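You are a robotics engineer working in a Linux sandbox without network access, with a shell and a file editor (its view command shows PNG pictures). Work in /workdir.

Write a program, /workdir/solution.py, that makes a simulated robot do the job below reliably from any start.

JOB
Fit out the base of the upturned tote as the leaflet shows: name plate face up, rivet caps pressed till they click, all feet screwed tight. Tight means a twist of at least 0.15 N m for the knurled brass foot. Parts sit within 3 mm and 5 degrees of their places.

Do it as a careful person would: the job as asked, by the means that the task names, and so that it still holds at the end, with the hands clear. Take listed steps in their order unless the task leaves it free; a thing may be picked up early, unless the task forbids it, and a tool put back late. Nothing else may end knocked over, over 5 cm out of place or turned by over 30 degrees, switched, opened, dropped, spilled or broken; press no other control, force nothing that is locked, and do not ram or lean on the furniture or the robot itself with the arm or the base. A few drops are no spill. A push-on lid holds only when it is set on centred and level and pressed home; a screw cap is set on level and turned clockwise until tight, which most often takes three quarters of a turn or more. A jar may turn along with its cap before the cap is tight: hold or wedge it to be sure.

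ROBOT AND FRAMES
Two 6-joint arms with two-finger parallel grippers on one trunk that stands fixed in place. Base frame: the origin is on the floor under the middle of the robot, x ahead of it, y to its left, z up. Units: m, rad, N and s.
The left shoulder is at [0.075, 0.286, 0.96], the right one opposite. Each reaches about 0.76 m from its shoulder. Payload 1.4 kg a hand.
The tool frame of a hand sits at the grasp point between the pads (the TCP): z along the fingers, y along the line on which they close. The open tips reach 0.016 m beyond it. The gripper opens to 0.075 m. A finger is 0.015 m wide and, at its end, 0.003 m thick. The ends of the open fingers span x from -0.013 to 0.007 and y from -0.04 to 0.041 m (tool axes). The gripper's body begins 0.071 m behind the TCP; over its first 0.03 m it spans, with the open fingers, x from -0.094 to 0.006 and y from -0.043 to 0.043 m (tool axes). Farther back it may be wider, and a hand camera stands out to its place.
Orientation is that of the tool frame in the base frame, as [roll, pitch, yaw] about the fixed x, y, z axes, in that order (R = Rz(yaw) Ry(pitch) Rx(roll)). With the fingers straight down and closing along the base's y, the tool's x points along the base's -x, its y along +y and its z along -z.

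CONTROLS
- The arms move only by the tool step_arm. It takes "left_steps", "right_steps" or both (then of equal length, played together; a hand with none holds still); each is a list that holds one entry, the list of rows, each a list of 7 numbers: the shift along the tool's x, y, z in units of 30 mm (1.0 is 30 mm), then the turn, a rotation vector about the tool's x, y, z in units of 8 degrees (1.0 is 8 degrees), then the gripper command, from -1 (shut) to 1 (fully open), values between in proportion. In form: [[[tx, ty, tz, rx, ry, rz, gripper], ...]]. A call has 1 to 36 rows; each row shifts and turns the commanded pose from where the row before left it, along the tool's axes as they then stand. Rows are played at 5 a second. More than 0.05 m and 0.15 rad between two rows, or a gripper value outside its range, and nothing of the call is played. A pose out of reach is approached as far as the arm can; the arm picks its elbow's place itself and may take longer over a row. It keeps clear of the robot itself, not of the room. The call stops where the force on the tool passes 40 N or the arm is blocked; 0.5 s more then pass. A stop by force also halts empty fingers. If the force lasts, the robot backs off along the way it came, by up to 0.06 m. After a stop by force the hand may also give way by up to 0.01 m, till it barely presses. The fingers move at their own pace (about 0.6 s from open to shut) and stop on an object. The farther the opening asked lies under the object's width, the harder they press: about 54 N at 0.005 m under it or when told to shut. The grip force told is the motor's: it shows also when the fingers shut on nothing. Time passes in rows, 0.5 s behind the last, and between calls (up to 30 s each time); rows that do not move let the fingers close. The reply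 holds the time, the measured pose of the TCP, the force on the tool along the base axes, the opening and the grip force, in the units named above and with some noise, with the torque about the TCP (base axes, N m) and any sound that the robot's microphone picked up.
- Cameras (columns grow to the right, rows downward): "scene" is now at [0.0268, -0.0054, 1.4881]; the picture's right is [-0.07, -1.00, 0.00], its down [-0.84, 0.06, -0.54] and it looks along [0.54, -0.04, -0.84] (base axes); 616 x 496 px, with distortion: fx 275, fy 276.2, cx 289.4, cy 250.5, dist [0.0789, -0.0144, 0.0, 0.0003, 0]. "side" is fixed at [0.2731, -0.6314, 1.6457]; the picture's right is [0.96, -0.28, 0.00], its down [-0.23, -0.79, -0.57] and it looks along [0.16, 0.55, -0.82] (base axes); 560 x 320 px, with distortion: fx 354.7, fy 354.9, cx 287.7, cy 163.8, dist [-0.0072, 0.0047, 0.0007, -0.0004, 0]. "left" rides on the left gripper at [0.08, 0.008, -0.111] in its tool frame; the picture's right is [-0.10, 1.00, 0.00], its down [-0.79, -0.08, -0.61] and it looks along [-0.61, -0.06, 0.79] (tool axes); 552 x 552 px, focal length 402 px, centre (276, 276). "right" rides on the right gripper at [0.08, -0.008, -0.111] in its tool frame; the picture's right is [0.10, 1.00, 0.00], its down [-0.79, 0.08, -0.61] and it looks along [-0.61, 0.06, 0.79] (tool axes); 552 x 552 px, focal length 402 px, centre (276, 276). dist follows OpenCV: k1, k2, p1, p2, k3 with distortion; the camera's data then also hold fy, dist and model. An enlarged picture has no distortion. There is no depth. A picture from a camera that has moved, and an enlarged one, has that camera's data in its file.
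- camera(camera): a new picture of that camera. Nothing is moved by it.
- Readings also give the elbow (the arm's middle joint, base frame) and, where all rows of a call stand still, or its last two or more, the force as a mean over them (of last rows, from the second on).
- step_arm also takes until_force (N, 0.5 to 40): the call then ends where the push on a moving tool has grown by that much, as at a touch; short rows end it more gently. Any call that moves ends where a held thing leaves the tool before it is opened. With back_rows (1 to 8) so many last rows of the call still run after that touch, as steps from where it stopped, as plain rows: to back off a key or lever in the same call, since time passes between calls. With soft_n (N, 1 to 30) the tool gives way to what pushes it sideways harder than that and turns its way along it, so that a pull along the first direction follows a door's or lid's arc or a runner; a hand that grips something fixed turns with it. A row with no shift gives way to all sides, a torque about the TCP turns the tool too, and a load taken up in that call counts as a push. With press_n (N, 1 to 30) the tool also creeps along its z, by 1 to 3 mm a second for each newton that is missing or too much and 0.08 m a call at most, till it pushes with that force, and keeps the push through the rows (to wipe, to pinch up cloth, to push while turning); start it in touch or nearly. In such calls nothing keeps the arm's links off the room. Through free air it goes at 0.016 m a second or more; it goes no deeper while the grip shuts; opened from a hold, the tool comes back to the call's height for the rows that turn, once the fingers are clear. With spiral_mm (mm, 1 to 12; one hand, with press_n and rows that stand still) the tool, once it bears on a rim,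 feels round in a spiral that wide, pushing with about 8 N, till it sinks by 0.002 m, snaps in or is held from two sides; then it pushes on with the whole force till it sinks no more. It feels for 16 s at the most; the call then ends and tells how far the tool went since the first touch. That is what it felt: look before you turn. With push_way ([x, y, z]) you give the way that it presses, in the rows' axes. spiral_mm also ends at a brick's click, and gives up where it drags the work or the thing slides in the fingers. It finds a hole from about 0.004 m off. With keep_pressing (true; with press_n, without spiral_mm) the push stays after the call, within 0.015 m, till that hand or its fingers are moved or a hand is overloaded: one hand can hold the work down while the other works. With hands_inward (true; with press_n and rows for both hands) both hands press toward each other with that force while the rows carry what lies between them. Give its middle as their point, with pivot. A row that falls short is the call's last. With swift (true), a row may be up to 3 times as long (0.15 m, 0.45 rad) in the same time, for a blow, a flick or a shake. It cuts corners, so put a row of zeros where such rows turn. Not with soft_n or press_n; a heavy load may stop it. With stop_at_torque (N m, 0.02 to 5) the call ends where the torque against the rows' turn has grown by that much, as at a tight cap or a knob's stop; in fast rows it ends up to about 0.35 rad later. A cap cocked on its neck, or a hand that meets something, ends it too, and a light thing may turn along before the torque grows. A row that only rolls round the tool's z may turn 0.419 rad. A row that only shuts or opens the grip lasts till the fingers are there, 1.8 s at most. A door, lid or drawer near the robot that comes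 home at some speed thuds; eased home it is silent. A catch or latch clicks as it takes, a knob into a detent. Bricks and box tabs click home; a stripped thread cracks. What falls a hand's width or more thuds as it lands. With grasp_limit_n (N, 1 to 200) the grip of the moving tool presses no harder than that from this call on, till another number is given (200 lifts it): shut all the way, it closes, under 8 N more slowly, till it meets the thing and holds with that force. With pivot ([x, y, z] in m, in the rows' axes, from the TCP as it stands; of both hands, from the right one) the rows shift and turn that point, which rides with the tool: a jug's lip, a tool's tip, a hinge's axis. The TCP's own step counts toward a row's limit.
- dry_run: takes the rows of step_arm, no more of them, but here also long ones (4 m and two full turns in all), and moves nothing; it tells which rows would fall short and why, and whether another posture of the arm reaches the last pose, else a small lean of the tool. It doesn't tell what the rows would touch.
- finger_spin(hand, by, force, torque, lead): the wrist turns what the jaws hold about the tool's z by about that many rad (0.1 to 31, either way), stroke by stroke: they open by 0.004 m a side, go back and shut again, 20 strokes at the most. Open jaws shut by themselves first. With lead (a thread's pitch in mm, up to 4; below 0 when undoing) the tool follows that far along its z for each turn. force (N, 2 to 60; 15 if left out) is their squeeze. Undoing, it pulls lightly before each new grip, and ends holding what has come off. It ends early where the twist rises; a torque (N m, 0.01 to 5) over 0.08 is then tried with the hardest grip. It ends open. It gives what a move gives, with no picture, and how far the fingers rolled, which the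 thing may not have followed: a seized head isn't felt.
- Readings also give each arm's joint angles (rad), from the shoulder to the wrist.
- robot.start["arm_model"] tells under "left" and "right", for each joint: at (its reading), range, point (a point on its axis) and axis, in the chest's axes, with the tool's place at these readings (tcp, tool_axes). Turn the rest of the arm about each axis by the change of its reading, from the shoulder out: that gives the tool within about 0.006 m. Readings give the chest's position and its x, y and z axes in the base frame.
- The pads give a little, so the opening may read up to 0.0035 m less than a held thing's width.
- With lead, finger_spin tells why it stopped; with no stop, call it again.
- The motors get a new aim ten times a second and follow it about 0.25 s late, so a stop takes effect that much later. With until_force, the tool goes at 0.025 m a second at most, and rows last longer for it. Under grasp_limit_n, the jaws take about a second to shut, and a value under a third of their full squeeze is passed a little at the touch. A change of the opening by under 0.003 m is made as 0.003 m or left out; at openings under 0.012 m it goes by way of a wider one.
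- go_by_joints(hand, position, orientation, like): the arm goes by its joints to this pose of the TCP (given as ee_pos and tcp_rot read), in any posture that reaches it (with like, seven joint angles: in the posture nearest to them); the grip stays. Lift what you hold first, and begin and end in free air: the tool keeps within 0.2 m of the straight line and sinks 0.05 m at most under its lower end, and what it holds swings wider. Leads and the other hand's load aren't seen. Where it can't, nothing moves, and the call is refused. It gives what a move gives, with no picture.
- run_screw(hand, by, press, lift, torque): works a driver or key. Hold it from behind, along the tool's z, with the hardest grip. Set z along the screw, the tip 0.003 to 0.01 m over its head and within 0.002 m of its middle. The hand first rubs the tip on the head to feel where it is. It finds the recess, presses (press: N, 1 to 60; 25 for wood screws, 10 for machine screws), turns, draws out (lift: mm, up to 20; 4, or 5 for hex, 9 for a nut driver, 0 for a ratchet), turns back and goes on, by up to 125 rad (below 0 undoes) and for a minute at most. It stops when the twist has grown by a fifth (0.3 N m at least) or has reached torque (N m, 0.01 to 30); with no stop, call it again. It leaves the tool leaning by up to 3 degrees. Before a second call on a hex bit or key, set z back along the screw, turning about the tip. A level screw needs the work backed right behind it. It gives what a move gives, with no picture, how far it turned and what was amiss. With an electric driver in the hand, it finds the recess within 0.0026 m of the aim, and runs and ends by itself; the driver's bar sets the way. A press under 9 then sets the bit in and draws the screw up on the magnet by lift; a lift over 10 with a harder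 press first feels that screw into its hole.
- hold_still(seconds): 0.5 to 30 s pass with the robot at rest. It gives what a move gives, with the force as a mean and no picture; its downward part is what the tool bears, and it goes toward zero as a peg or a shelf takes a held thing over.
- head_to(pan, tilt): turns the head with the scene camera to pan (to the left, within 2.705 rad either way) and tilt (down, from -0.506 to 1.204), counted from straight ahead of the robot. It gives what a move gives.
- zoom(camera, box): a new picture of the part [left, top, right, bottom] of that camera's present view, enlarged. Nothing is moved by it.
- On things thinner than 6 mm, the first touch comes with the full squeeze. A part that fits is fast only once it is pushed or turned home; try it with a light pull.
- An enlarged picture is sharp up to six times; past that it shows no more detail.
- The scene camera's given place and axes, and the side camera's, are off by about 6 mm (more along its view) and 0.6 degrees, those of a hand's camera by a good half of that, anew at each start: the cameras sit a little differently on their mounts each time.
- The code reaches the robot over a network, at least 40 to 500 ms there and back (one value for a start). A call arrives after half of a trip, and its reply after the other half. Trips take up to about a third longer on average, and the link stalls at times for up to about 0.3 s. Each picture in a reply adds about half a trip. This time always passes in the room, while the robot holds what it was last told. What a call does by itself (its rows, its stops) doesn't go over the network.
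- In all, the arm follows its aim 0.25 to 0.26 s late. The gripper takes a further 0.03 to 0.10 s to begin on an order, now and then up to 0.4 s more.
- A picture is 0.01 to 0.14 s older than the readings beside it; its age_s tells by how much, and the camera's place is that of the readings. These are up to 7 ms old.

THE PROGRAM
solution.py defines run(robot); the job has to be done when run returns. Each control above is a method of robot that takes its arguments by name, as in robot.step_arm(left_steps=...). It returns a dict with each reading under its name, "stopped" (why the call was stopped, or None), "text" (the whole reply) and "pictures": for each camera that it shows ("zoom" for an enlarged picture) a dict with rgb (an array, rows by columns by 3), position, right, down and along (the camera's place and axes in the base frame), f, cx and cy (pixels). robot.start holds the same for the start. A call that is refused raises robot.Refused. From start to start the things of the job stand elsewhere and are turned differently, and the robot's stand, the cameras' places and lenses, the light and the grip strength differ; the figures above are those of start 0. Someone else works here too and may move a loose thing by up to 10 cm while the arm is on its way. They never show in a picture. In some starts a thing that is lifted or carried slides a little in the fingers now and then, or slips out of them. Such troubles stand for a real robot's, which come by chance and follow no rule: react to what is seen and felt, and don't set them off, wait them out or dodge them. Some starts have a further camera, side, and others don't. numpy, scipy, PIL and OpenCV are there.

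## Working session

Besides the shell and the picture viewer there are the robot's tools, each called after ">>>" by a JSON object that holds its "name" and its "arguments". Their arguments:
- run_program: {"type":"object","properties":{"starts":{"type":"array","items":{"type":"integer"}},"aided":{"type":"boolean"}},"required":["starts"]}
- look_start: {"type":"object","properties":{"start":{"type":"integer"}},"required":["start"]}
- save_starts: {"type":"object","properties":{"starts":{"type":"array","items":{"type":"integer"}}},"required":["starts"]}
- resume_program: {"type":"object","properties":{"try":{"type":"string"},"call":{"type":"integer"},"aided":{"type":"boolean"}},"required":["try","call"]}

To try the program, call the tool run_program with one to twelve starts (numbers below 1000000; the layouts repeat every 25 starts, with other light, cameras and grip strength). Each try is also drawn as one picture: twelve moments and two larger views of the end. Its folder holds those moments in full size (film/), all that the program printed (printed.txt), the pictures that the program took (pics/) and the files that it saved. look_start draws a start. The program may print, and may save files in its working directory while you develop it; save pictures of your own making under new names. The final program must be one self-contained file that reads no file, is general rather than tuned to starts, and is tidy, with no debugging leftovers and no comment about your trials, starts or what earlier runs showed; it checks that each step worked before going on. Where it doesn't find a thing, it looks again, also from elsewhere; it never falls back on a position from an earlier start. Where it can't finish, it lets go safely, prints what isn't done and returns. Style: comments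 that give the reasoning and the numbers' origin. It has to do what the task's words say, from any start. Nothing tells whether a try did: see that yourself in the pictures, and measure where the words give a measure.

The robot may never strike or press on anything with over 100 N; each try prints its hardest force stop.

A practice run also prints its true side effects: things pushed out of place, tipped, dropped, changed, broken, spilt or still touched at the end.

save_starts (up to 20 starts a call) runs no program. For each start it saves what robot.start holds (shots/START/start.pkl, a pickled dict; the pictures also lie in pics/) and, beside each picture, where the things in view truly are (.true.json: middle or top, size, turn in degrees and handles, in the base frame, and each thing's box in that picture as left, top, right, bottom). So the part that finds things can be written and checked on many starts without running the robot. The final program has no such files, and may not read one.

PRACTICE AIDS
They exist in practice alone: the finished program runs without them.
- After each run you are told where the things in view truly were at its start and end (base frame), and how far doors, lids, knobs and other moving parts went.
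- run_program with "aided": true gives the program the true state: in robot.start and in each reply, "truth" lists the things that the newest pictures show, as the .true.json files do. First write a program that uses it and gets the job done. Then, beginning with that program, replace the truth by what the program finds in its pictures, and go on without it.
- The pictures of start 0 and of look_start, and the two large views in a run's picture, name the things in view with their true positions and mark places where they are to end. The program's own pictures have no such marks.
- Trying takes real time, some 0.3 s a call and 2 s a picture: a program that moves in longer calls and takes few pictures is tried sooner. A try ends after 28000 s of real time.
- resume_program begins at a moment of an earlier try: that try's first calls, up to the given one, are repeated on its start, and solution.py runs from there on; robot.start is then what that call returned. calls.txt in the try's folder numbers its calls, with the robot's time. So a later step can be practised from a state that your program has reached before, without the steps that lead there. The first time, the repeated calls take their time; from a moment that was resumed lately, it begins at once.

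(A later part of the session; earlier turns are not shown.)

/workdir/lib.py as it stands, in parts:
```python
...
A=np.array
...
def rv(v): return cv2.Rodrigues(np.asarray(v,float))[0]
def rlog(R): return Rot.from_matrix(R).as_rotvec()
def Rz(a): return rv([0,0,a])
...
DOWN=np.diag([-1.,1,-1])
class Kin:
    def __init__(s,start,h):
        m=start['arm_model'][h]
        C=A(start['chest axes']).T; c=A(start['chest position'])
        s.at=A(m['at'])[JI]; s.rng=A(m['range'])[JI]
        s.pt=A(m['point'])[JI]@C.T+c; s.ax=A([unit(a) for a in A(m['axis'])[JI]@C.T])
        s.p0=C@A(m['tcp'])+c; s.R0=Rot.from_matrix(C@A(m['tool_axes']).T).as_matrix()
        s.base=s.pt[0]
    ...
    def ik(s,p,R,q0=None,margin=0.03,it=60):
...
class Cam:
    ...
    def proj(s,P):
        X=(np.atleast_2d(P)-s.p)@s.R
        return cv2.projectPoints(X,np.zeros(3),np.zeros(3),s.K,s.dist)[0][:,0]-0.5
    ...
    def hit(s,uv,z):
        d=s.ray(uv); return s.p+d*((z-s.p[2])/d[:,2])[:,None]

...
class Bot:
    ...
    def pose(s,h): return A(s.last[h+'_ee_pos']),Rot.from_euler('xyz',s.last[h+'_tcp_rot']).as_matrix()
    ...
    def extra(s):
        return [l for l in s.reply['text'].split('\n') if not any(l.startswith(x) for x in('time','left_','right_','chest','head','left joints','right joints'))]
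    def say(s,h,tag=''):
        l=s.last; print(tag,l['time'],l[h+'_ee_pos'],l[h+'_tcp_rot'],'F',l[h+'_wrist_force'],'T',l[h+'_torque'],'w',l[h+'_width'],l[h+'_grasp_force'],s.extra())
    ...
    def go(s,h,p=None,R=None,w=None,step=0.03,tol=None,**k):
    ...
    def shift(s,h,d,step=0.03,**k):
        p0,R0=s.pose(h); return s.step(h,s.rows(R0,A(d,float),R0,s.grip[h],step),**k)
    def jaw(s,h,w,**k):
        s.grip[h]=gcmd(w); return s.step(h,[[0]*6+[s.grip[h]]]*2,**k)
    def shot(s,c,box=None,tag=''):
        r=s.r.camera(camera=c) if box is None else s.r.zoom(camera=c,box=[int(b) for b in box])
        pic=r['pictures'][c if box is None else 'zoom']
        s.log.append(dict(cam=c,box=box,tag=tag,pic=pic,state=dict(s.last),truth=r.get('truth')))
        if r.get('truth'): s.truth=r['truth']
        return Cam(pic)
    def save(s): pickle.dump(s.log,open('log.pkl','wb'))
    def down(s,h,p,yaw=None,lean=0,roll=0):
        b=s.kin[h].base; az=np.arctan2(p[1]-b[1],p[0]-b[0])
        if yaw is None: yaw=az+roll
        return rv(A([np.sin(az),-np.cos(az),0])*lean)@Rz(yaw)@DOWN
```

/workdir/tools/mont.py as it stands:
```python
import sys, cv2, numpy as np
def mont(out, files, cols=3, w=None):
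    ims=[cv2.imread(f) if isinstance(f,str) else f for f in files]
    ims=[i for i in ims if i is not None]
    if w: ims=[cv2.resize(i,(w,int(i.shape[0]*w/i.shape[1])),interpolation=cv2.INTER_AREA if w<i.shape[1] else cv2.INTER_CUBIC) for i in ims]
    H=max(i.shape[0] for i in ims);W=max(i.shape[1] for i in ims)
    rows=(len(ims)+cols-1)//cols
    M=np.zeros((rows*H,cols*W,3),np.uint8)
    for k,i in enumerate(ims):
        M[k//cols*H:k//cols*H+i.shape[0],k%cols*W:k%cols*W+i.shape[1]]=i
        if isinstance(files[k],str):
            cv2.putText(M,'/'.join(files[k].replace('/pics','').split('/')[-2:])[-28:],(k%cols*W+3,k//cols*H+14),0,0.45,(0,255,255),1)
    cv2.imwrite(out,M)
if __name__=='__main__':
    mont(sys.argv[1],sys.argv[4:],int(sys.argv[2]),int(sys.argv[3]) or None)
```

View /workdir/tmp/a.png

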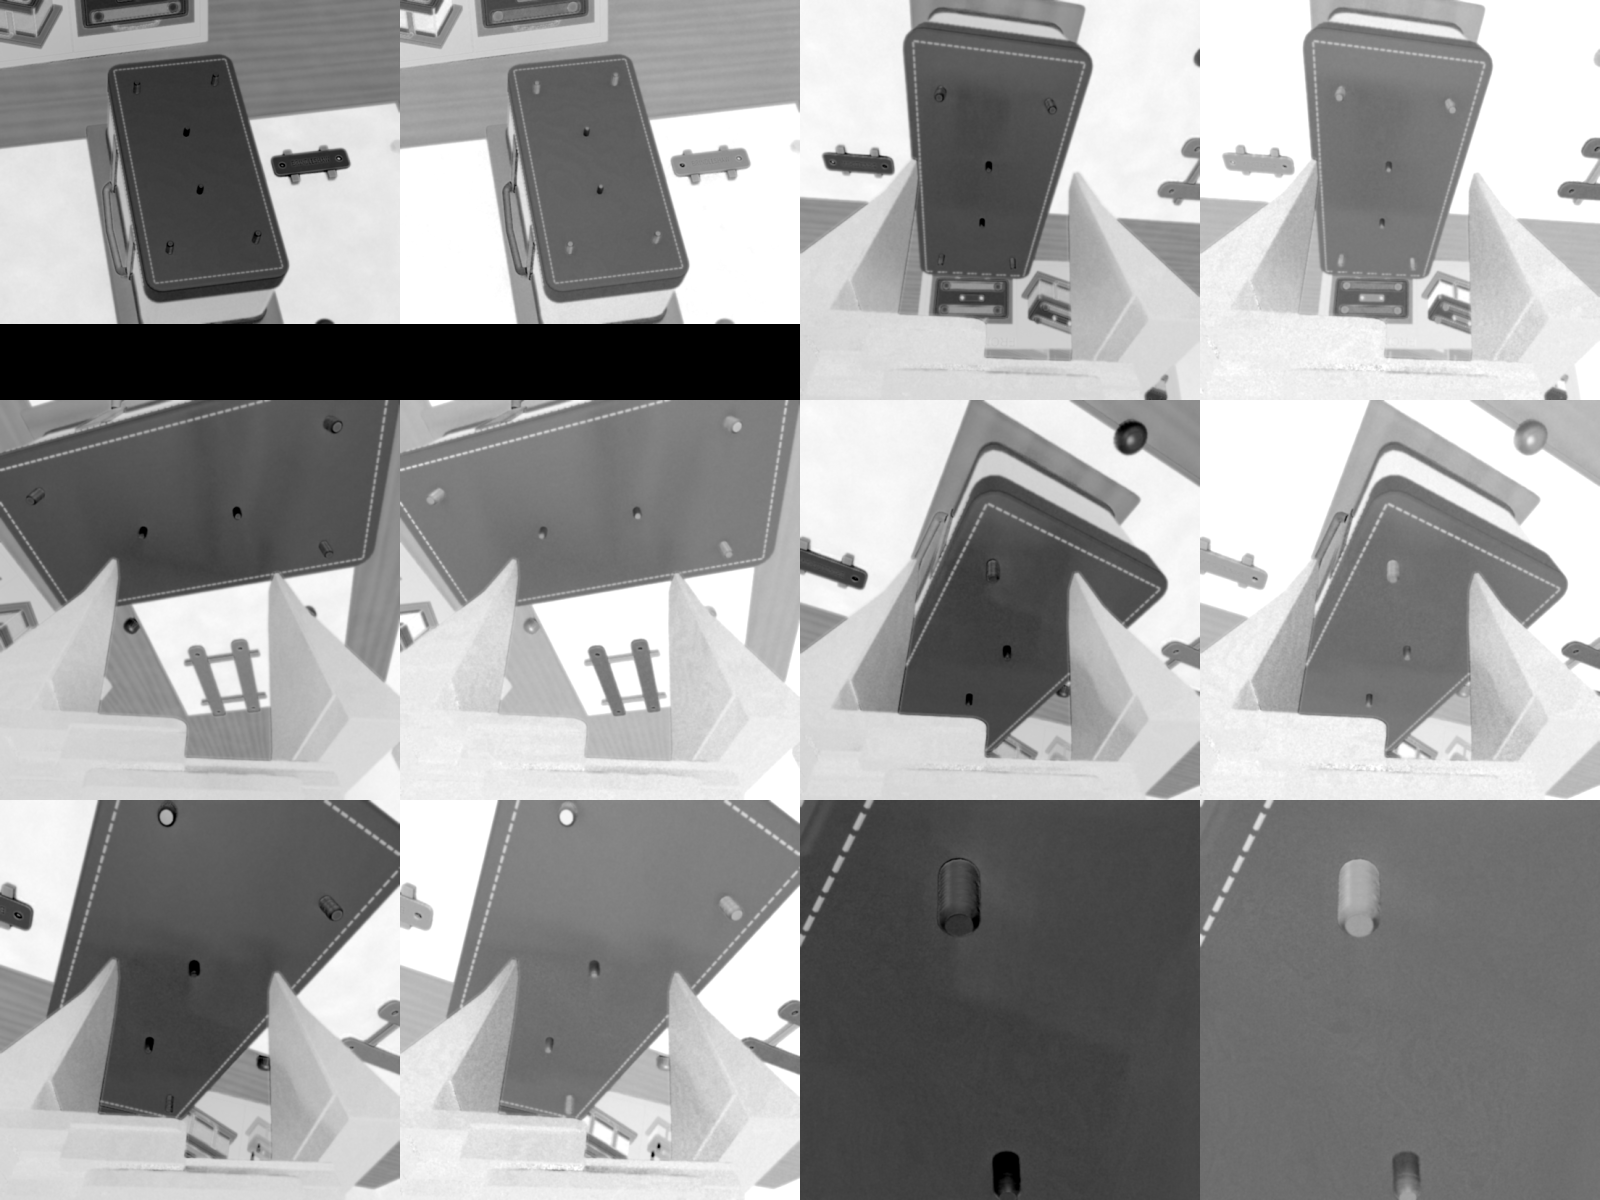

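```bash
cd /workdir; cat > tmp/ba.py <<'E'
import sys; sys.path.insert(0,'/workdir'); sys.path.insert(0,'/workdir/tools')
from lib import *
from mont import mont
L=pickle.load(open('runs/004_start5/log.pkl','rb'))
def feats(rgb):
    g=cv2.GaussianBlur(rgb.astype(np.float32)+4,(0,0),0.7)
    u=np.log(g[...,1]/g[...,0]); v=np.log(g[...,2]/g[...,0])
    op=cv2.morphologyEx(cv2.GaussianBlur(v,(0,0),1),cv2.MORPH_OPEN,np.ones((9,9)))
    lea=(op<-0.78)&(op>-1.05)
    y=u-0.42*v
    th=v-op
    m=(th>0.14)&cv2.erode(lea.astype(np.uint8),np.ones((5,5))).astype(bool)&(y<0.07)
    ys,xs=np.nonzero(m)
    ym=((y>0.065)).astype(np.uint8)
    n,lab,st,cen=cv2.connectedComponentsWithStats(cv2.morphologyEx(ym,cv2.MORPH_OPEN,np.ones((2,2)),anchor=(0,0)) if 0 else ym)
    blobs=[(cen[i],st[i,4]) for i in range(1,n) if 15<st[i,4]<900 and lea[max(0,st[i,1]-5):st[i,1]+st[i,3]+5,max(0,st[i,0]-5):st[i,0]+st[i,2]+5].mean()>0.5]
    return np.c_[xs,ys].astype(float),th[m],blobs
T0=A([0.404,-0.175,0.875]);R0=Rz(np.radians(178))
idx=[1,2,3,4,5,6,7,8,9,10]
V=[(Cam(L[i]['pic']),*feats(L[i]['pic']['rgb'])) for i in idx]
def pins(g): return A([[sx*g[2],sy*g[3],g[5]/2] for sx in(1,-1) for sy in(1,-1)]+[[sx*g[4],0,g[6]/2] for sx in(1,-1)])
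def cam(c,x):
    d=Cam.__new__(Cam); d.__dict__=dict(c.__dict__); d.p=c.p+x[:3]; d.R=rv(x[3:])@c.R; return d
def res1(v,x,g,gate):
    c=cam(v[0],x); P=(c.hit(v[1],T0[2])-T0)@R0
    sc=c.f/np.linalg.norm(P@R0.T+T0-c.p,axis=1)
    d1=np.abs(P[:,0])-g[0]; d2=np.abs(P[:,1])-g[1]
    d=np.maximum(d1,d2)*sc
    uv=c.proj(pins(g)@R0.T+T0); r=[]
    for b,a in v[3]:
        e=uv-b; e=e[np.argmin(np.linalg.norm(e,axis=1))]; r+=list(e)
    r=A(r)
    return np.r_[np.arctan(d/gate)*gate*v[2]*0.5,np.arctan(r/gate)*gate*3]
g=A([0.112,0.055,0.086,0.037,0.03,0.012,0.008]);X=np.zeros((len(V),6))
for k,v in enumerate(V):
    for gate in [40,10,4]:
        X[k]=least_squares(lambda x:np.r_[res1(v,x,g,gate),x[:3]/0.002,x[3:]/0.02],X[k],x_scale=0.01).x
def full(z):
    g=z[:7];X=z[7:].reshape(-1,6)
    return np.concatenate([res1(v,x,g,3) for v,x in zip(V,X)]+[X[0,:3]/0.003,X[1:,:3].ravel()/0.01])
z=least_squares(full,np.r_[g,X.ravel()],x_scale=0.01).x
g=z[:7];X=z[7:].reshape(-1,6);print(g*1000, g/g[2]*86)
out=[]
for i,v,x in zip(idx,V,X):
    c=cam(v[0],x); st=L[i]['state']
    p=A(st['right_ee_pos']); dp=c.p+rv(x[3:])@(p-v[0].p)-p
    print(i,(x[:3]*1000).round(1),np.degrees(x[3:]).round(2),'tcp',(dp*1000).round(1),st['right_joint angles'])
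    im=c.rgb[...,::-1].copy()
    for q in v[1].astype(int): im[q[1],q[0]]=(0,255,0)
    cs=c.proj(A([[g[0],g[1],0],[g[0],-g[1],0],[-g[0],-g[1],0],[-g[0],g[1],0]])@R0.T+T0)
    cv2.polylines(im,[(cs*16).astype(np.int32)],True,(255,0,0),1,cv2.LINE_AA,4)
    for q in c.proj(pins(g)@R0.T+T0): cv2.circle(im,tuple((q*16).astype(int)),32,(0,0,255),-1,cv2.LINE_AA,4)
    out.append(im)
mont('tmp/a.png',out,5,320)
E
time python3 tmp/ba.py
```

```text
[113.9468  54.4329  85.8317  37.2237  31.1574  12.4799   8.4264] [114.1702  54.5396  86.      37.2966  31.2184  12.5044   8.4429]
1 [-3.1 -0.3 -1. ] [-0.48  0.2  -0.3 ] tcp [-7.3 -5.3  2.6] [-0.894, 0.042, 0.0, 1.7, 1.403, 1.571, -0.393]
2 [28.4 13.5  5.5] [-1.02  8.08 -1.64] tcp [12.1  9.4 -4.7] [0.374, 0.25, 0.0, 1.588, 1.304, 1.573, 0.379]
3 [-16.8  14.2  13.4] [ 0.55  8.13 -4.74] tcp [-32.9   9.3   3.2] [0.321, 0.525, 0.0, 1.197, 1.415, 1.574, 0.314]
4 [-7.4  1.9 -6.8] [ 1.4  -1.11 -0.59] tcp [-4.5  4.4 -4.4] [0.438, 0.473, 0.0, 1.356, 1.311, 1.571, -0.787]
5 [ 53.2 -13.1 -30.1] [ 3.23 21.17  7.65] tcp [ 18.7  -4.1 -40.6] [0.237, 0.368, 0.0, 1.504, 1.271, 1.571, 1.445]
6 [-0.8  0.  -2.6] [ 1.77 -1.36 -0.02] tcp [1.  2.4 0.7] [0.304, 0.201, 0.0, 1.806, 0.789, 1.56, 0.323]
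7 [ 0.  -0.4 -2.8] [ 1.97 -0.63  0.33] tcp [ 0.6  2.8 -0. ] [0.356, 0.593, 0.0, 1.248, 0.958, 1.569, 0.003]
8 [-1.1  2.3 -8.9] [ 1.65 -0.75 -0.2 ] tcp [ 0.4  5.1 -6.8] [0.356, 1.019, 0.0, 0.555, 1.522, 1.574, 0.005]
9 [-4.4  2.1 -6.5] [ 1.68 -1.18 -0.36] tcp [-1.9  4.9 -4. ] [0.335, 0.22, 0.0, 1.906, 1.019, 1.573, -0.014]
10 [-3.5  0.5 -7.4] [ 1.95 -1.24 -0.52] tcp [-0.8  3.5 -4.5] [0.377, 0.463, 0.0, 1.592, 1.082, 1.573, 0.028]
real	0m12.241s
user	0m15.930s
sys	0m0.304s
```

View /workdir/tmp/a.png

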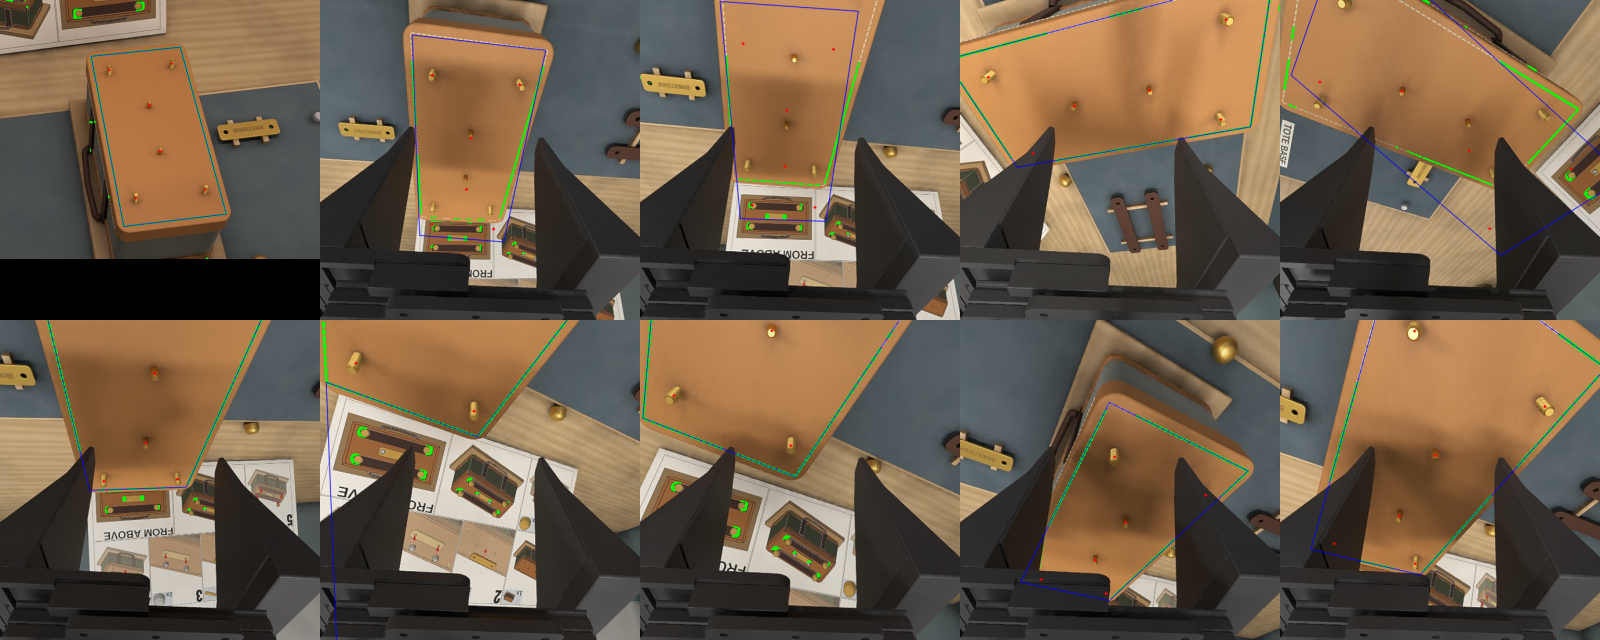

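```bash
cd /workdir; cat > solution.py <<'E'
import sys; sys.path.insert(0,'/workdir')
from lib import *
def run(robot):
    b=Bot(robot); h='right'; D=np.radians
    def tr(n='tote bag'):
        b.shot('scene'); print([(t['centre'],t['yaw'],t['tilt']) for t in b.truth if n in t['name']])
    T=A([0.404,-0.175,0]); off=A([0.001,-0.004,0.0045])
    p=T+Rz(D(178))@A([-0.086,0.037,0])+off
    p=T+Rz(D(178))@A([0.086,0.037,0])+off
    R=b.down(h,p,D(20))
    b.go(h,p+[0,0,0.93],R,w=0.03,tol=0.002)
    b.go(h,p+[0,0,0.90],R,tol=0.002)
    b.shot(h)
    b.shift(h,[0,0,-0.03],step=0.003,until_force=4); b.say(h,'touch')
    b.shift(h,[0,0,0.002]); b.say(h)
    b.shot(h)
    b.jaw(h,0); b.say(h,'shut')
    b.shot(h)
    for i in range(12):
        b.shift(h,[-0.006,0,0],step=0.002); b.say(h,'drag')
    tr()
    for i in range(4):
        b.shift(h,[0.0,0.01,0],step=0.003); b.say(h,'drag')
    tr()
    for i in range(6):
        b.shift(h,[0.0,0.0,0.004],step=0.002); b.say(h,'lift')
    tr()
    b.shift(h,[0.0,0.0,-0.024],step=0.002); b.say(h,'lower')
    b.jaw(h,0.03)
    b.shift(h,[0,0,0.08])
    tr()
    b.save()
E
python3 - <<'E'
import re
s=open('/workdir/lib.py').read()
s=s.replace("'left joints','right joints')","'left joints','right joints','hardest','stops so')")
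open('/workdir/lib.py','w').write(s)
E
```

```text
(no output)
```

>>> {"name": "run_program", "arguments": {"starts": [5], "aided": true}}

```text
start 5: the program ran to its end; ended at 40 s after 40 calls; force stops 0; side effects: none; picture: runs/005_start5/film.png
truly, at the start (base frame, m): upturned tote bag middle [0.404, -0.175, 0.818], turned 178.0 degrees; leather runner middle [0.407, 0.172, 0.759], turned -91.0 degrees; leather runner middle [0.473, 0.171, 0.759], turned -91.0 degrees; brass name plate middle [0.458, -0.329, 0.758], turned -91.0 degrees; rivet cap middle [0.314, -0.414, 0.754], turned -35.0 degrees; rivet cap middle [0.464, -0.429, 0.754], turned 8.0 degrees; knurled brass foot middle [0.304, 0.047, 0.757], turned 173.0 degrees; knurled brass foot middle [0.553, 0.015, 0.752], turned 167.0 degrees; knurled brass foot middle [0.24, -0.13, 0.757], turned 177.0 degrees; knurled brass foot middle [0.27, -0.287, 0.757], turned -133.0 degrees; tote job board middle [0.389, -0.082, 0.748], turned -91.0 degrees
truly, at the end (base frame, m): upturned tote bag middle [0.363, -0.17, 0.82], turned 158.0 degrees; leather runner middle [0.407, 0.173, 0.759], turned -91.0 degrees; leather runner middle [0.473, 0.171, 0.759], turned -91.0 degrees; brass name plate middle [0.456, -0.326, 0.775], turned -90.0 degrees; rivet cap middle [0.314, -0.414, 0.754], turned -35.0 degrees; rivet cap middle [0.463, -0.429, 0.754], turned 8.0 degrees; knurled brass foot middle [0.303, 0.047, 0.757], turned 173.0 degrees; knurled brass foot middle [0.552, 0.015, 0.752], turned 167.0 degrees; knurled brass foot middle [0.19, -0.128, 0.75], turned -87.0 degrees; knurled brass foot middle [0.27, -0.287, 0.757], turned -133.0 degrees; tote job board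 middle [0.388, -0.082, 0.748], turned -91.0 degrees
0.2123, 0.8901] [-3.124, 0.063, -2.8] F [8.7, -0.5, 0.7] T [-0.03, 0.77, -0.03] w 0.0052 51.1 []
drag 14.8 [0.3127, -0.2122, 0.8899] [-3.119, 0.078, -2.799] F [9.8, -1.5, -0.4] T [0.12, 0.92, -0.06] w 0.0052 50.8 []
drag 16.0 [0.3121, -0.2121, 0.8899] [-3.114, 0.099, -2.8] F [11.2, -2.7, -0.2] T [0.29, 0.79, -0.05] w 0.0052 51.3 []
drag 17.2 [0.3095, -0.2128, 0.8896] [-3.11, 0.113, -2.815] F [10.9, -2.6, -1.7] T [0.46, 0.78, -0.16] w 0.0055 51.3 []
drag 18.4 [0.3059, -0.2135, 0.89] [-3.103, 0.122, -2.834] F [10.7, -5.2, -2.6] T [0.61, 0.57, -0.28] w 0.0055 50.8 []
drag 19.5 [0.3018, -0.2137, 0.8909] [-3.098, 0.135, -2.843] F [10.4, -3.6, -3.3] T [0.63, 0.43, -0.36] w 0.0055 50.5 []
drag 20.7 [0.2979, -0.2138, 0.8916] [-3.095, 0.14, -2.847] F [10.4, -4.4, -6.4] T [0.58, 0.23, -0.37] w 0.0055 51.0 []
drag 21.9 [0.2936, -0.2138, 0.8921] [-3.088, 0.146, -2.841] F [10.7, -3.9, -6.8] T [0.45, 0.18, -0.27] w 0.0055 50.9 []
drag 23.0 [0.2885, -0.2137, 0.8921] [-3.082, 0.148, -2.829] F [11.9, -4.6, -5.8] T [0.56, 0.24, -0.18] w 0.0055 51.2 []
[([0.385, -0.19, 0.82], 170.0, 1)]
drag 24.5 [0.287, -0.2105, 0.8949] [-3.059, 0.147, -2.819] F [7.5, -8.6, -3.8] T [0.62, 0.17, -0.15] w 0.0055 50.9 []
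drag 25.9 [0.2855, -0.2063, 0.898] [-3.033, 0.141, -2.815] F [8.7, -9.8, -3.6] T [0.56, 0.2, -0.16] w 0.0055 51.1 []
drag 27.3 [0.2851, -0.2023, 0.9008] [-3.009, 0.135, -2.814] F [8.6, -11.0, -0.4] T [0.65, 0.17, -0.15] w 0.0055 50.9 []
drag 28.6 [0.2844, -0.1987, 0.9037] [-2.985, 0.127, -2.813] F [9.3, -13.6, 1.3] T [0.62, 0.25, -0.22] w 0.0055 50.8 []
[([0.381, -0.188, 0.827], 167.0, 7)]
lift 29.7 [0.2845, -0.1984, 0.9041] [-2.984, 0.124, -2.815] F [8.9, -13.4, -2.3] T [0.35, 0.22, -0.23] w 0.0055 51.3 []
lift 30.8 [0.2849, -0.1966, 0.9055] [-2.985, 0.122, -2.81] F [4.1, -14.0, -4.0] T [0.21, -0.08, -0.1] w 0.0055 50.9 []
lift 31.8 [0.2817, -0.192, 0.9053] [-3.007, 0.113, -2.81] F [5.0, -4.8, -10.3] T [-0.07, -0.17, -0.03] w 0.0055 51.0 []
lift 32.8 [0.2712, -0.1724, 0.8983] [-3.098, 0.08, -2.8] F [4.8, 0.4, -15.7] T [-0.05, -0.21, 0.03] w 0.0052 50.7 []
lift 33.7 [0.2713, -0.1726, 0.899] [-3.098, 0.077, -2.799] F [0.1, -1.5, -18.4] T [-0.09, 0.02, 0.03] w 0.0052 51.0 []
lift 34.7 [0.2699, -0.1736, 0.9022] [-3.097, 0.068, -2.794] F [2.8, 0.1, -16.7] T [-0.12, -0.07, -0.03] w 0.0052 50.9 []
[([0.365, -0.169, 0.825], 158.0, 3)]
lower 37.8 [0.2662, -0.175, 0.8955] [-3.095, 0.059, -2.792] F [6.2, 0.1, -5.0] T [0.12, 0.05, 0.0] w 0.0052 51.3 []
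[([0.363, -0.17, 0.82], 158.0, 2)]
```

```bash
cd /workdir; R=$(ls -d runs/*|tail -1); cut -c1-250 $R/printed.txt | head -24; python3 tools/mont.py tmp/a.png 4 400 $(ls $R/pics/*.png | tail -n +5 | head -4)
```

```text
touch 6.6 [0.3173, -0.2128, 0.8904] [3.14, 0.002, -2.794] F [1.5, -0.9, 0.3] T [0.01, -0.01, 0.03] w 0.0302 0.1 ["stopped in row 7 (right hand): the force on the tool changed by as much as was asked; the commanded pose now lies on the row's line, as 
 7.3 [0.316, -0.213, 0.8908] [-3.14, -0.004, -2.794] F [-2.1, -1.3, -0.5] T [0.03, -0.03, 0.03] w 0.0302 0.0 []
shut 8.8 [0.3159, -0.2126, 0.8908] [3.14, -0.004, -2.796] F [-0.6, -0.5, 0.7] T [-0.18, -0.03, 0.01] w 0.0052 51.1 []
drag 10.1 [0.3155, -0.212, 0.8907] [-3.138, 0.007, -2.8] F [3.6, 1.9, 1.0] T [-0.16, 0.12, -0.02] w 0.0052 51.4 []
drag 11.3 [0.3146, -0.2119, 0.8904] [-3.133, 0.025, -2.801] F [3.7, 0.1, 0.5] T [-0.06, 0.18, -0.07] w 0.0052 51.1 []
drag 12.5 [0.3136, -0.2122, 0.8903] [-3.128, 0.047, -2.8] F [4.7, 0.2, -0.6] T [0.02, 0.25, -0.03] w 0.0052 51.3 []
drag 13.6 [0.3131, -0.2123, 0.8901] [-3.124, 0.063, -2.8] F [8.7, -0.5, 0.7] T [-0.03, 0.77, -0.03] w 0.0052 51.1 []
drag 14.8 [0.3127, -0.2122, 0.8899] [-3.119, 0.078, -2.799] F [9.8, -1.5, -0.4] T [0.12, 0.92, -0.06] w 0.0052 50.8 []
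drag 16.0 [0.3121, -0.2121, 0.8899] [-3.114, 0.099, -2.8] F [11.2, -2.7, -0.2] T [0.29, 0.79, -0.05] w 0.0052 51.3 []
drag 17.2 [0.3095, -0.2128, 0.8896] [-3.11, 0.113, -2.815] F [10.9, -2.6, -1.7] T [0.46, 0.78, -0.16] w 0.0055 51.3 []
drag 18.4 [0.3059, -0.2135, 0.89] [-3.103, 0.122, -2.834] F [10.7, -5.2, -2.6] T [0.61, 0.57, -0.28] w 0.0055 50.8 []
drag 19.5 [0.3018, -0.2137, 0.8909] [-3.098, 0.135, -2.843] F [10.4, -3.6, -3.3] T [0.63, 0.43, -0.36] w 0.0055 50.5 []
drag 20.7 [0.2979, -0.2138, 0.8916] [-3.095, 0.14, -2.847] F [10.4, -4.4, -6.4] T [0.58, 0.23, -0.37] w 0.0055 51.0 []
drag 21.9 [0.2936, -0.2138, 0.8921] [-3.088, 0.146, -2.841] F [10.7, -3.9, -6.8] T [0.45, 0.18, -0.27] w 0.0055 50.9 []
drag 23.0 [0.2885, -0.2137, 0.8921] [-3.082, 0.148, -2.829] F [11.9, -4.6, -5.8] T [0.56, 0.24, -0.18] w 0.0055 51.2 []
[([0.385, -0.19, 0.82], 170.0, 1)]
drag 24.5 [0.287, -0.2105, 0.8949] [-3.059, 0.147, -2.819] F [7.5, -8.6, -3.8] T [0.62, 0.17, -0.15] w 0.0055 50.9 []
drag 25.9 [0.2855, -0.2063, 0.898] [-3.033, 0.141, -2.815] F [8.7, -9.8, -3.6] T [0.56, 0.2, -0.16] w 0.0055 51.1 []
drag 27.3 [0.2851, -0.2023, 0.9008] [-3.009, 0.135, -2.814] F [8.6, -11.0, -0.4] T [0.65, 0.17, -0.15] w 0.0055 50.9 []
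drag 28.6 [0.2844, -0.1987, 0.9037] [-2.985, 0.127, -2.813] F [9.3, -13.6, 1.3] T [0.62, 0.25, -0.22] w 0.0055 50.8 []
[([0.381, -0.188, 0.827], 167.0, 7)]
lift 29.7 [0.2845, -0.1984, 0.9041] [-2.984, 0.124, -2.815] F [8.9, -13.4, -2.3] T [0.35, 0.22, -0.23] w 0.0055 51.3 []
lift 30.8 [0.2849, -0.1966, 0.9055] [-2.985, 0.122, -2.81] F [4.1, -14.0, -4.0] T [0.21, -0.08, -0.1] w 0.0055 50.9 []
lift 31.8 [0.2817, -0.192, 0.9053] [-3.007, 0.113, -2.81] F [5.0, -4.8, -10.3] T [-0.07, -0.17, -0.03] w 0.0055 51.0 []
```

View /workdir/tmp/a.png

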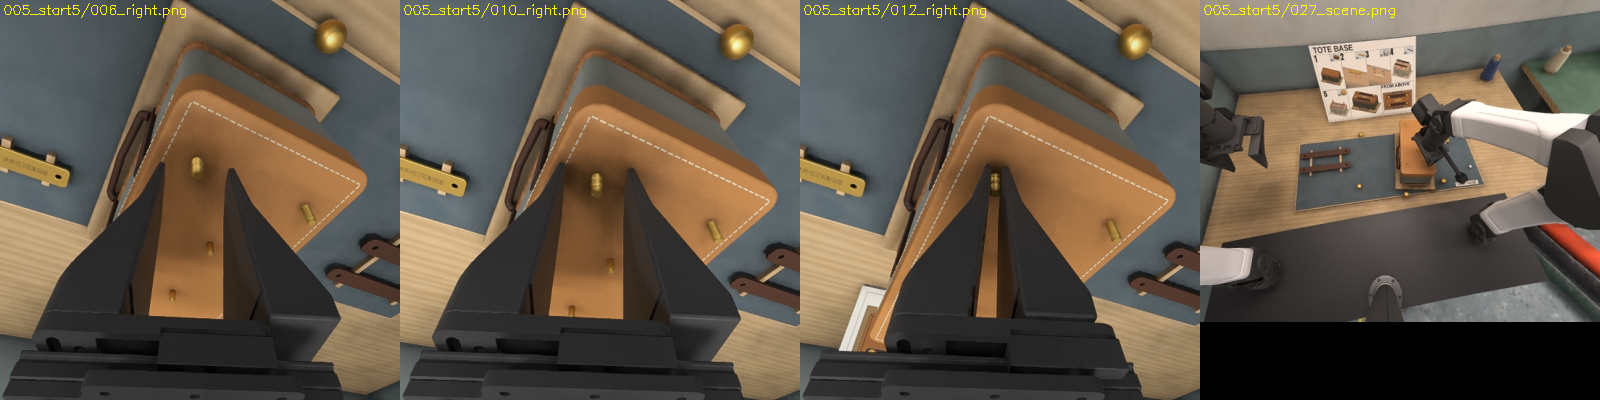

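```bash
cd /workdir; cat > solution.py <<'E'
import sys; sys.path.insert(0,'/workdir')
from lib import *
def run(robot):
    b=Bot(robot); D=np.radians
    t=[t for t in b.truth if 'bag' in t['name']][0]; T=A(t['centre']); T[2]=0.875; RT=Rz(D(t['yaw']))
    rng=np.random.default_rng(1)
    park={'left':A([0.2,0.33,1.0]),'right':A([0.2,-0.42,1.0])}
    for h in park: b.go(h,park[h],DOWN); b.shot(h,tag='park')
    c=b.shot('scene'); uv=c.proj(T)[0]; s=c.f*0.22
    b.shot('scene',[uv[0]-s,uv[1]-s*.8,uv[0]+s,uv[1]+s*.8],tag='tote')
    for h in ('right','left'):
        k=b.kin[h]; n=0
        while n<28:
            look=T+RT@A([rng.uniform(-.07,.07),rng.uniform(-.02,.02),0])
            R=Rz(rng.uniform(-2.3,2.3))@rv([0,D(rng.uniform(-35,25)),0])@rv([D(rng.uniform(-12,12)),0,0])@DOWN
            al=R@A([-0.55,0,0.83]); hh=rng.uniform(0.06,0.11)
            p=look+al*hh/al[2]
            q,e=k.ik(p,R,margin=0.08)
            if e>1e-3 or abs(q[5]-b.q(h)[5])>1.6: continue
            p0,R0=b.pose(h); w=rlog(R0.T@R); qq=b.q(h); ok=True
            for f in np.linspace(0,1,8)[1:]:
                qq,e=k.ik(p0+(p-p0)*f,R0@rv(w*f),qq)
                ok&=e<1e-3
            if not ok: continue
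            r=b.go(h,p,R); n+=1
            if b.extra(): b.say(h)
            b.shot(h,tag='cal')
            if n%7==0:
                for d in ([0.003,0,0],[-0.006,0,0],[0,0.004,0],[0,-0.007,0]):
                    b.shift(h,d); b.shot(h,tag='small')
        b.go(h,b.pose(h)[0]*[1,1,0]+[0,0,0.97]); b.go(h,park[h],DOWN)
    b.save()
E
```

```text
(no output)
```

>>> {"name": "run_program", "arguments": {"starts": [10,7,6], "aided": true}}

```text
start 10: the program ran to its end; ended at 167 s after 186 calls; force stops 0; side effects: none; picture: runs/006_start10/film.png
truly, at the start (base frame, m): upturned tote bag middle [0.395, -0.07, 0.818], turned -90.0 degrees; leather runner middle [0.387, 0.205, 0.759], turned -90.0 degrees; leather runner middle [0.453, 0.205, 0.759], turned -90.0 degrees; brass name plate middle [0.45, -0.295, 0.758], turned -90.0 degrees; rivet cap middle [0.203, -0.222, 0.745], turned 79.0 degrees; rivet cap middle [0.467, -0.387, 0.754], turned 170.0 degrees; knurled brass foot middle [0.52, 0.035, 0.757], turned 148.0 degrees; knurled brass foot middle [0.34, 0.283, 0.757], turned 45.0 degrees; knurled brass foot middle [0.544, -0.09, 0.748], turned -11.0 degrees; knurled brass foot middle [0.266, -0.193, 0.757], turned 160.0 degrees; tote job board middle [0.375, -0.05, 0.748], turned -90.0 degrees; tote leaflet middle [0.696, -0.063, 0.873], turned -93.0 degrees
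truly, at the end (base frame, m): upturned tote bag middle [0.395, -0.07, 0.818], turned -90.0 degrees; leather runner middle [0.387, 0.205, 0.759], turned -90.0 degrees; leather runner middle [0.453, 0.205, 0.759], turned -90.0 degrees; brass name plate middle [0.45, -0.295, 0.758], turned -90.0 degrees; rivet cap middle [0.203, -0.222, 0.745], turned 79.0 degrees; rivet cap middle [0.467, -0.387, 0.754], turned 170.0 degrees; knurled brass foot middle [0.52, 0.035, 0.757], turned 148.0 degrees; knurled brass foot middle [0.34, 0.283, 0.757], turned 45.0 degrees; knurled brass foot middle [0.544, -0.09, 0.748], turned -11.0 degrees; knurled brass foot middle [0.266, -0.193, 0.757], turned 160.0 degrees
 18.0 [0.1703, -0.2144, 0.9841] [3.068, 0.593, -2.789] F [-0.5, 1.6, 0.6] T [0.04, -0.01, -0.04] w 0.075 0.0 ["right hand out of reach, approached as far as the arm can: row 9 (row 9: the arm would meet the robot's body; short by 0.025 m and 0.052 rad)"]
 19.0 [0.1706, -0.2148, 0.9835] [3.07, 0.59, -2.789] F [-0.1, 0.2, 1.6] T [0.01, -0.01, -0.05] w 0.075 0.0 ["right hand out of reach, approached as far as the arm can: row 1 (row 1: the arm would meet the robot's body; short by 0.026 m and 0.07 rad)"]

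start 7: the program ran to its end; ended at 169 s after 186 calls; force stops 0; side effects: none; picture: runs/006_start7/film.png
truly, at the start (base frame, m): upturned tote bag middle [0.431, -0.071, 0.818], turned -169.0 degrees; leather runner middle [0.406, 0.237, 0.759], turned -94.0 degrees; leather runner middle [0.472, 0.233, 0.759], turned -94.0 degrees; brass name plate middle [0.434, -0.266, 0.758], turned -94.0 degrees; rivet cap middle [0.4, -0.202, 0.754], turned -107.0 degrees; rivet cap middle [0.378, -0.265, 0.754], turned 1.0 degrees; knurled brass foot middle [0.534, 0.239, 0.757], turned -89.0 degrees; knurled brass foot middle [0.246, 0.026, 0.757], turned -91.0 degrees; knurled brass foot middle [0.485, -0.334, 0.757], turned 18.0 degrees; knurled brass foot middle [0.342, -0.246, 0.757], turned 112.0 degrees; tote job board middle [0.377, -0.016, 0.748], turned -94.0 degrees
truly, at the end (base frame, m): upturned tote bag middle [0.431, -0.071, 0.818], turned -169.0 degrees; leather runner middle [0.406, 0.237, 0.759], turned -94.0 degrees; leather runner middle [0.472, 0.233, 0.759], turned -94.0 degrees; brass name plate middle [0.434, -0.266, 0.758], turned -94.0 degrees; rivet cap middle [0.4, -0.202, 0.754], turned -107.0 degrees; rivet cap middle [0.378, -0.265, 0.754], turned 1.0 degrees; knurled brass foot middle [0.534, 0.239, 0.757], turned -89.0 degrees; knurled brass foot middle [0.246, 0.026, 0.757], turned -91.0 degrees; knurled brass foot middle [0.485, -0.334, 0.757], turned 18.0 degrees; knurled brass foot middle [0.342, -0.246, 0.757], turned 112.0 degrees

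start 6: the program ran to its end; ended at 167 s after 186 calls; force stops 0; side effects: none; picture: runs/006_start6/film.png
truly, at the start (base frame, m): upturned tote bag middle [0.422, -0.066, 0.818], turned -95.0 degrees; leather runner middle [0.438, 0.208, 0.759], turned -95.0 degrees; leather runner middle [0.504, 0.203, 0.759], turned -95.0 degrees; brass name plate middle [0.458, -0.295, 0.758], turned -95.0 degrees; rivet cap middle [0.277, -0.255, 0.754], turned 58.0 degrees; rivet cap middle [0.373, -0.359, 0.754], turned 152.0 degrees; knurled brass foot middle [0.3, 0.144, 0.757], turned -100.0 degrees; knurled brass foot middle [0.293, 0.272, 0.757], turned 9.0 degrees; knurled brass foot middle [0.549, -0.019, 0.757], turned 49.0 degrees; knurled brass foot middle [0.288, -0.364, 0.757], turned -153.0 degrees; tote job board middle [0.404, -0.045, 0.748], turned -95.0 degrees
truly, at the end (base frame, m): upturned tote bag middle [0.422, -0.066, 0.818], turned -95.0 degrees; leather runner middle [0.438, 0.208, 0.759], turned -95.0 degrees; leather runner middle [0.504, 0.203, 0.759], turned -95.0 degrees; brass name plate middle [0.458, -0.295, 0.758], turned -95.0 degrees; rivet cap middle [0.277, -0.255, 0.754], turned 58.0 degrees; rivet cap middle [0.373, -0.359, 0.754], turned 152.0 degrees; knurled brass foot middle [0.3, 0.144, 0.757], turned -100.0 degrees; knurled brass foot middle [0.293, 0.272, 0.757], turned 9.0 degrees; knurled brass foot middle [0.549, -0.019, 0.757], turned 49.0 degrees; knurled brass foot middle [0.288, -0.364, 0.757], turned -153.0 degrees
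 18.0 [0.1923, -0.2055, 0.9802] [3.07, 0.59, -2.803] F [-0.5, 1.0, 1.0] T [0.04, -0.03, -0.04] w 0.0751 0.0 ["right hand out of reach, approached as far as the arm can: row 9 (row 9: the arm would meet the robot's body; short by 0.03 m and 0.07 rad)"]
```

```bash
cd /workdir; mkdir -p src; cat > src/a_geom.py <<'E'
import functools
import itertools

import cv2
import numpy as np
from scipy.optimize import least_squares
from scipy.spatial.transform import Rotation

HANDS = ("left", "right")
UP = np.array([0.0, 0.0, 1.0])
rad = np.radians


def vec(*values):
    return np.array(values, float)


def norm(v):
    return float(np.linalg.norm(v))


def unit(v):
    return np.asarray(v, float) / np.linalg.norm(v)


def rot(rotvec):
    return cv2.Rodrigues(np.asarray(rotvec, float))[0]


def rot_z(angle):
    return rot([0.0, 0.0, angle])


def rotvec(R):
    return Rotation.from_matrix(R).as_rotvec()


def frame(R=None, p=(0.0, 0.0, 0.0)):
    T = np.eye(4)
    if R is not None:
        T[:3, :3] = R
    T[:3, 3] = p
    return T


def flat(x, y, z, yaw):
    """A level frame."""
    return frame(rot_z(yaw), (x, y, z))


def inv(T):
    return frame(T[:3, :3].T, -T[:3, :3].T @ T[:3, 3])


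def apply(T, points):
    return np.asarray(points, float) @ T[:3, :3].T + T[:3, 3]


def nudge(x):
    """The small motion of a 6-vector: shift, then rotation vector."""
    return frame(rot(x[3:6]), x[:3])


def unnudge(T):
    return np.r_[T[:3, 3], rotvec(T[:3, :3])]


def shifted(T, by):
    return frame(T[:3, :3], T[:3, 3] + by)


def heading(T):
    return float(np.arctan2(T[1, 0], T[0, 0]))


def wrap(angle, period=2 * np.pi):
    return (angle + period / 2) % period - period / 2
E
cat > tmp/vis0.py <<'E'
import sys; sys.path.insert(0,'/workdir/src'); sys.path.insert(0,'/workdir/tools')
from a_geom import *
import pickle
np.set_printoptions(precision=4,suppress=True,linewidth=160)
class View:
    def __init__(self, picture):
        self.rgb = np.asarray(picture["rgb"])
        axes = np.array([picture["right"], picture["down"], picture["along"]], float).T
        self.T = frame(Rotation.from_matrix(axes).as_matrix(), picture["position"])
        self.f = picture["f"]
        self.K = np.array([[self.f, 0, picture["cx"] - 0.5], [0, picture.get("fy", self.f), picture["cy"] - 0.5], [0, 0, 1.0]])
        self.dist = np.array(picture.get("dist", np.zeros(5)), float)
        s = cv2.GaussianBlur(self.rgb.astype(np.float32) + 4, (0, 0), 0.7)
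        self.blue=np.log(s[...,2]/s[...,0]); self.yellow=np.log(s[...,1]/s[...,0])-0.42*self.blue
    def pixels(self, X):
        z=np.maximum(X[...,2:],1e-3); n=X[...,:2]/z
        return n*[self.K[0,0],self.K[1,1]]+self.K[:2,2]
    def sample(self,img,uv):
        uv=uv.astype(np.float32)
        return cv2.remap(img,uv[...,0],uv[...,1],cv2.INTER_LINEAR,borderMode=cv2.BORDER_CONSTANT,borderValue=np.nan)
ST=vec(0.1142,0.0545)
def sides(ST):
    return [(vec(0,s*ST[1],0),vec(1,0,0),vec(0,s,0),ST[0]) for s in(1,-1)]+[(vec(s*ST[0],0,0),vec(0,1,0),vec(s,0,0),ST[1]) for s in (1,-1)]
def stitch_marks(view,C,reach,slant):
    marks=[]
    for k,(mid,along,out,half) in enumerate(sides(ST)):
        t=np.arange(-half+0.004,half-0.004,0.001); step=0.0002 if reach<0.006 else 0.0005
        pad=reach+half*slant+0.004
        d=np.arange(-pad,pad,step)
        uv=view.pixels(apply(C,mid+t[:,None,None]*along+d[None,:,None]*out))
        b=view.sample(view.blue,uv); y=view.sample(view.yellow,uv)
        b=cv2.blur(b,(1,5)); 
        g=int(round(0.0024/step))
        lo,hi=np.roll(b,g,1),np.roll(b,-g,1)
        with np.errstate(invalid='ignore'):
            ok=(np.maximum(lo,hi)<-0.6)&(np.abs(lo-hi)<0.15)&(np.abs(y)<0.09)
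        ok[:,:g]=ok[:,-g:]=False
        ridge=np.where(ok,np.clip(b-np.maximum(lo,hi)-0.04,0,0.25),0).astype(np.float32)
        best=(0,)
        for s in np.arange(-slant,slant+1e-9,step/half):
            M=np.float32([[1,s*0.001/step,s*t[0]/step],[0,1,0]])
            sc=cv2.warpAffine(ridge,M,ridge.shape[::-1],flags=cv2.INTER_LINEAR|cv2.WARP_INVERSE_MAP).sum(0)*(np.abs(d)<=reach)
            if sc.max()>best[0]: best=(sc.max(),s,d[sc.argmax()])
        if best[0]<1.2: continue
        near=np.abs(d[None]-best[2]-best[1]*t[:,None])<0.0016
        full=(ok|~(np.abs(d[None]-best[2]-best[1]*t[:,None])<0.0007)).all(1)
        w=np.where(ok&near&full[:,None],np.clip(b-(lo+hi)/2-0.04,0,None),0)
        for i in range(0,len(t),6):
            ww=w[i:i+6]
            if (ww.max(1)>0.05).sum()>=4:
                p=mid+along*(ww.sum(1)@t[i:i+6])/ww.sum()+out*(ww.sum(0)@d)/ww.sum()
                X=apply(C,p); marks.append((k,*(X[:2]/X[2])))
    return np.array(marks).reshape(-1,3)
def stitch_errors(marks,C,f,ST=ST):
    S=sides(ST)
    n=np.array([np.cross(apply(C,m),C[:3,:3]@a) for m,a,o,h in S]); n/=np.linalg.norm(n[:,:2],axis=1)[:,None]
    n=n[marks[:,0].astype(int)]
    return ((n[:,:2]*marks[:,1:]).sum(1)+n[:,2])*f
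def fit_tote(view,C0,sp=0.01,sr=0.06):
    piv=frame(p=(0,0,0.137)); x=np.zeros(6)
    P=lambda x:piv@nudge(x)@inv(piv)@C0
    for reach,slant in((0.028,0.16),(0.008,0.05),(0.002,0.01)):
        m=stitch_marks(view,P(x),reach,slant)
        if len(m)<4: return None
        r=least_squares(lambda x:np.r_[stitch_errors(m,P(x),view.f)/0.3,x[:3]/sp,x[3:]/sr],x,x_scale=0.01,loss='soft_l1',f_scale=2); x=r.x
    return P(x),m,stitch_errors(m,P(x),view.f)
if __name__=='__main__':
  from mont import mont
  for run in sys.argv[1:]:
    L=pickle.load(open(run+'/log.pkl','rb')); out=[]; res=[]
    t=[t for l in L for t in (l['truth'] or []) if 'bag' in t['name']][0]; T=flat(*t['centre'][:2],0.875,rad(t['yaw']))
    for l in L:
        if l['tag'] not in('cal','small','tote'): continue
        v=View(l['pic']); r=fit_tote(v,inv(v.T)@T)
        if r is None: print('none'); continue
        C,m,e=r; res.append(dict(cam=l['cam'],tag=l['tag'],T=v.T,f=v.f,marks=m,C=C,state=l['state'],tote=T,l=l))
        if l['tag']=='cal':
            im=v.rgb[...,::-1].copy()
            for q in v.pixels(np.c_[m[:,1:],np.ones(len(m))]): cv2.circle(im,tuple(q.round().astype(int)),4,(0,255,0),-1)
            cv2.putText(im,f'{np.sqrt((e**2).mean()):.2f}',(10,540),0,1.5,(0,255,255),3); out.append(im)
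    print(run,len(res),np.round([np.sqrt((stitch_errors(r['marks'],r['C'],r['f'])**2).mean()) for r in res],2))
    pickle.dump(res,open('tmp/'+run.split('/')[-1]+'.pkl','wb'))
    mont('tmp/a.png',out[::2],7,220)
E
time python3 tmp/vis0.py runs/006_start10 runs/006_start6 runs/006_start7
```

```text
runs/006_start10 89 [0.04 0.05 0.04 0.05 0.1  0.1  0.09 0.03 0.03 0.03 0.03 0.03 0.04 0.02 0.04 0.05 0.05 0.05 0.05 0.06 0.05 0.05 0.05 0.04 0.03 0.04 0.05 0.05 0.04 0.03 0.04
 0.05 0.04 0.04 0.03 0.02 0.04 0.06 0.07 0.03 0.05 0.04 0.04 0.04 0.04 0.04 0.05 0.08 0.05 0.07 0.05 0.05 0.05 0.05 0.06 0.05 0.05 0.05 0.05 0.04 0.05 0.07
 0.06 0.07 0.08 0.07 0.12 0.05 0.05 0.06 0.04 0.05 0.04 0.06 0.05 0.06 0.06 0.05 0.04 0.04 0.05 0.05 0.05 0.06 0.04 0.03 0.03 0.03 0.04]
none
none
none
none
runs/006_start6 85 [0.02 0.06 0.03 0.03 0.05 0.07 0.03 0.05 0.04 0.04 0.04 0.04 0.05 0.03 0.03 0.03 0.03 0.04 0.05 0.05 0.04 0.04 0.05 0.03 0.03 0.04 0.04 0.02 0.05 0.03 0.04
 0.04 0.03 0.03 0.04 0.04 0.03 0.04 0.03 0.03 0.03 0.03 0.04 0.04 0.04 0.03 0.03 0.03 0.02 0.04 0.04 0.03 0.03 0.05 0.04 0.04 0.03 0.05 0.04 0.03 0.04 0.03
 0.03 0.03 0.03 0.05 0.04 0.05 0.03 0.05 0.05 0.03 0.03 0.03 0.02 0.03 0.04 0.04 0.05 0.03 0.03 0.04 0.05 0.05 0.04]
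none
none
runs/006_start7 87 [0.03 0.1  0.05 0.06 0.08 0.09 0.05 0.03 0.05 0.05 0.04 0.05 0.05 0.05 0.05 0.03 0.04 0.04 0.06 0.05 0.05 0.06 0.06 0.07 0.04 0.04 0.04 0.05 0.05 0.05 0.07
 0.04 0.06 0.06 0.03 0.05 0.04 0.03 0.03 0.07 0.03 0.03 0.04 0.03 0.04 0.05 0.05 0.05 0.03 0.06 0.04 0.04 0.04 0.04 0.04 0.03 0.07 0.07 0.05 0.03 0.09 0.04
 0.03 0.05 0.04 0.04 0.05 0.04 0.06 0.03 0.04 0.04 0.04 0.04 0.04 0.05 0.05 0.06 0.04 0.05 0.06 0.05 0.07 0.05 0.06 0.05 0.06]
real	0m24.161s
user	0m22.957s
sys	0m0.448s
```

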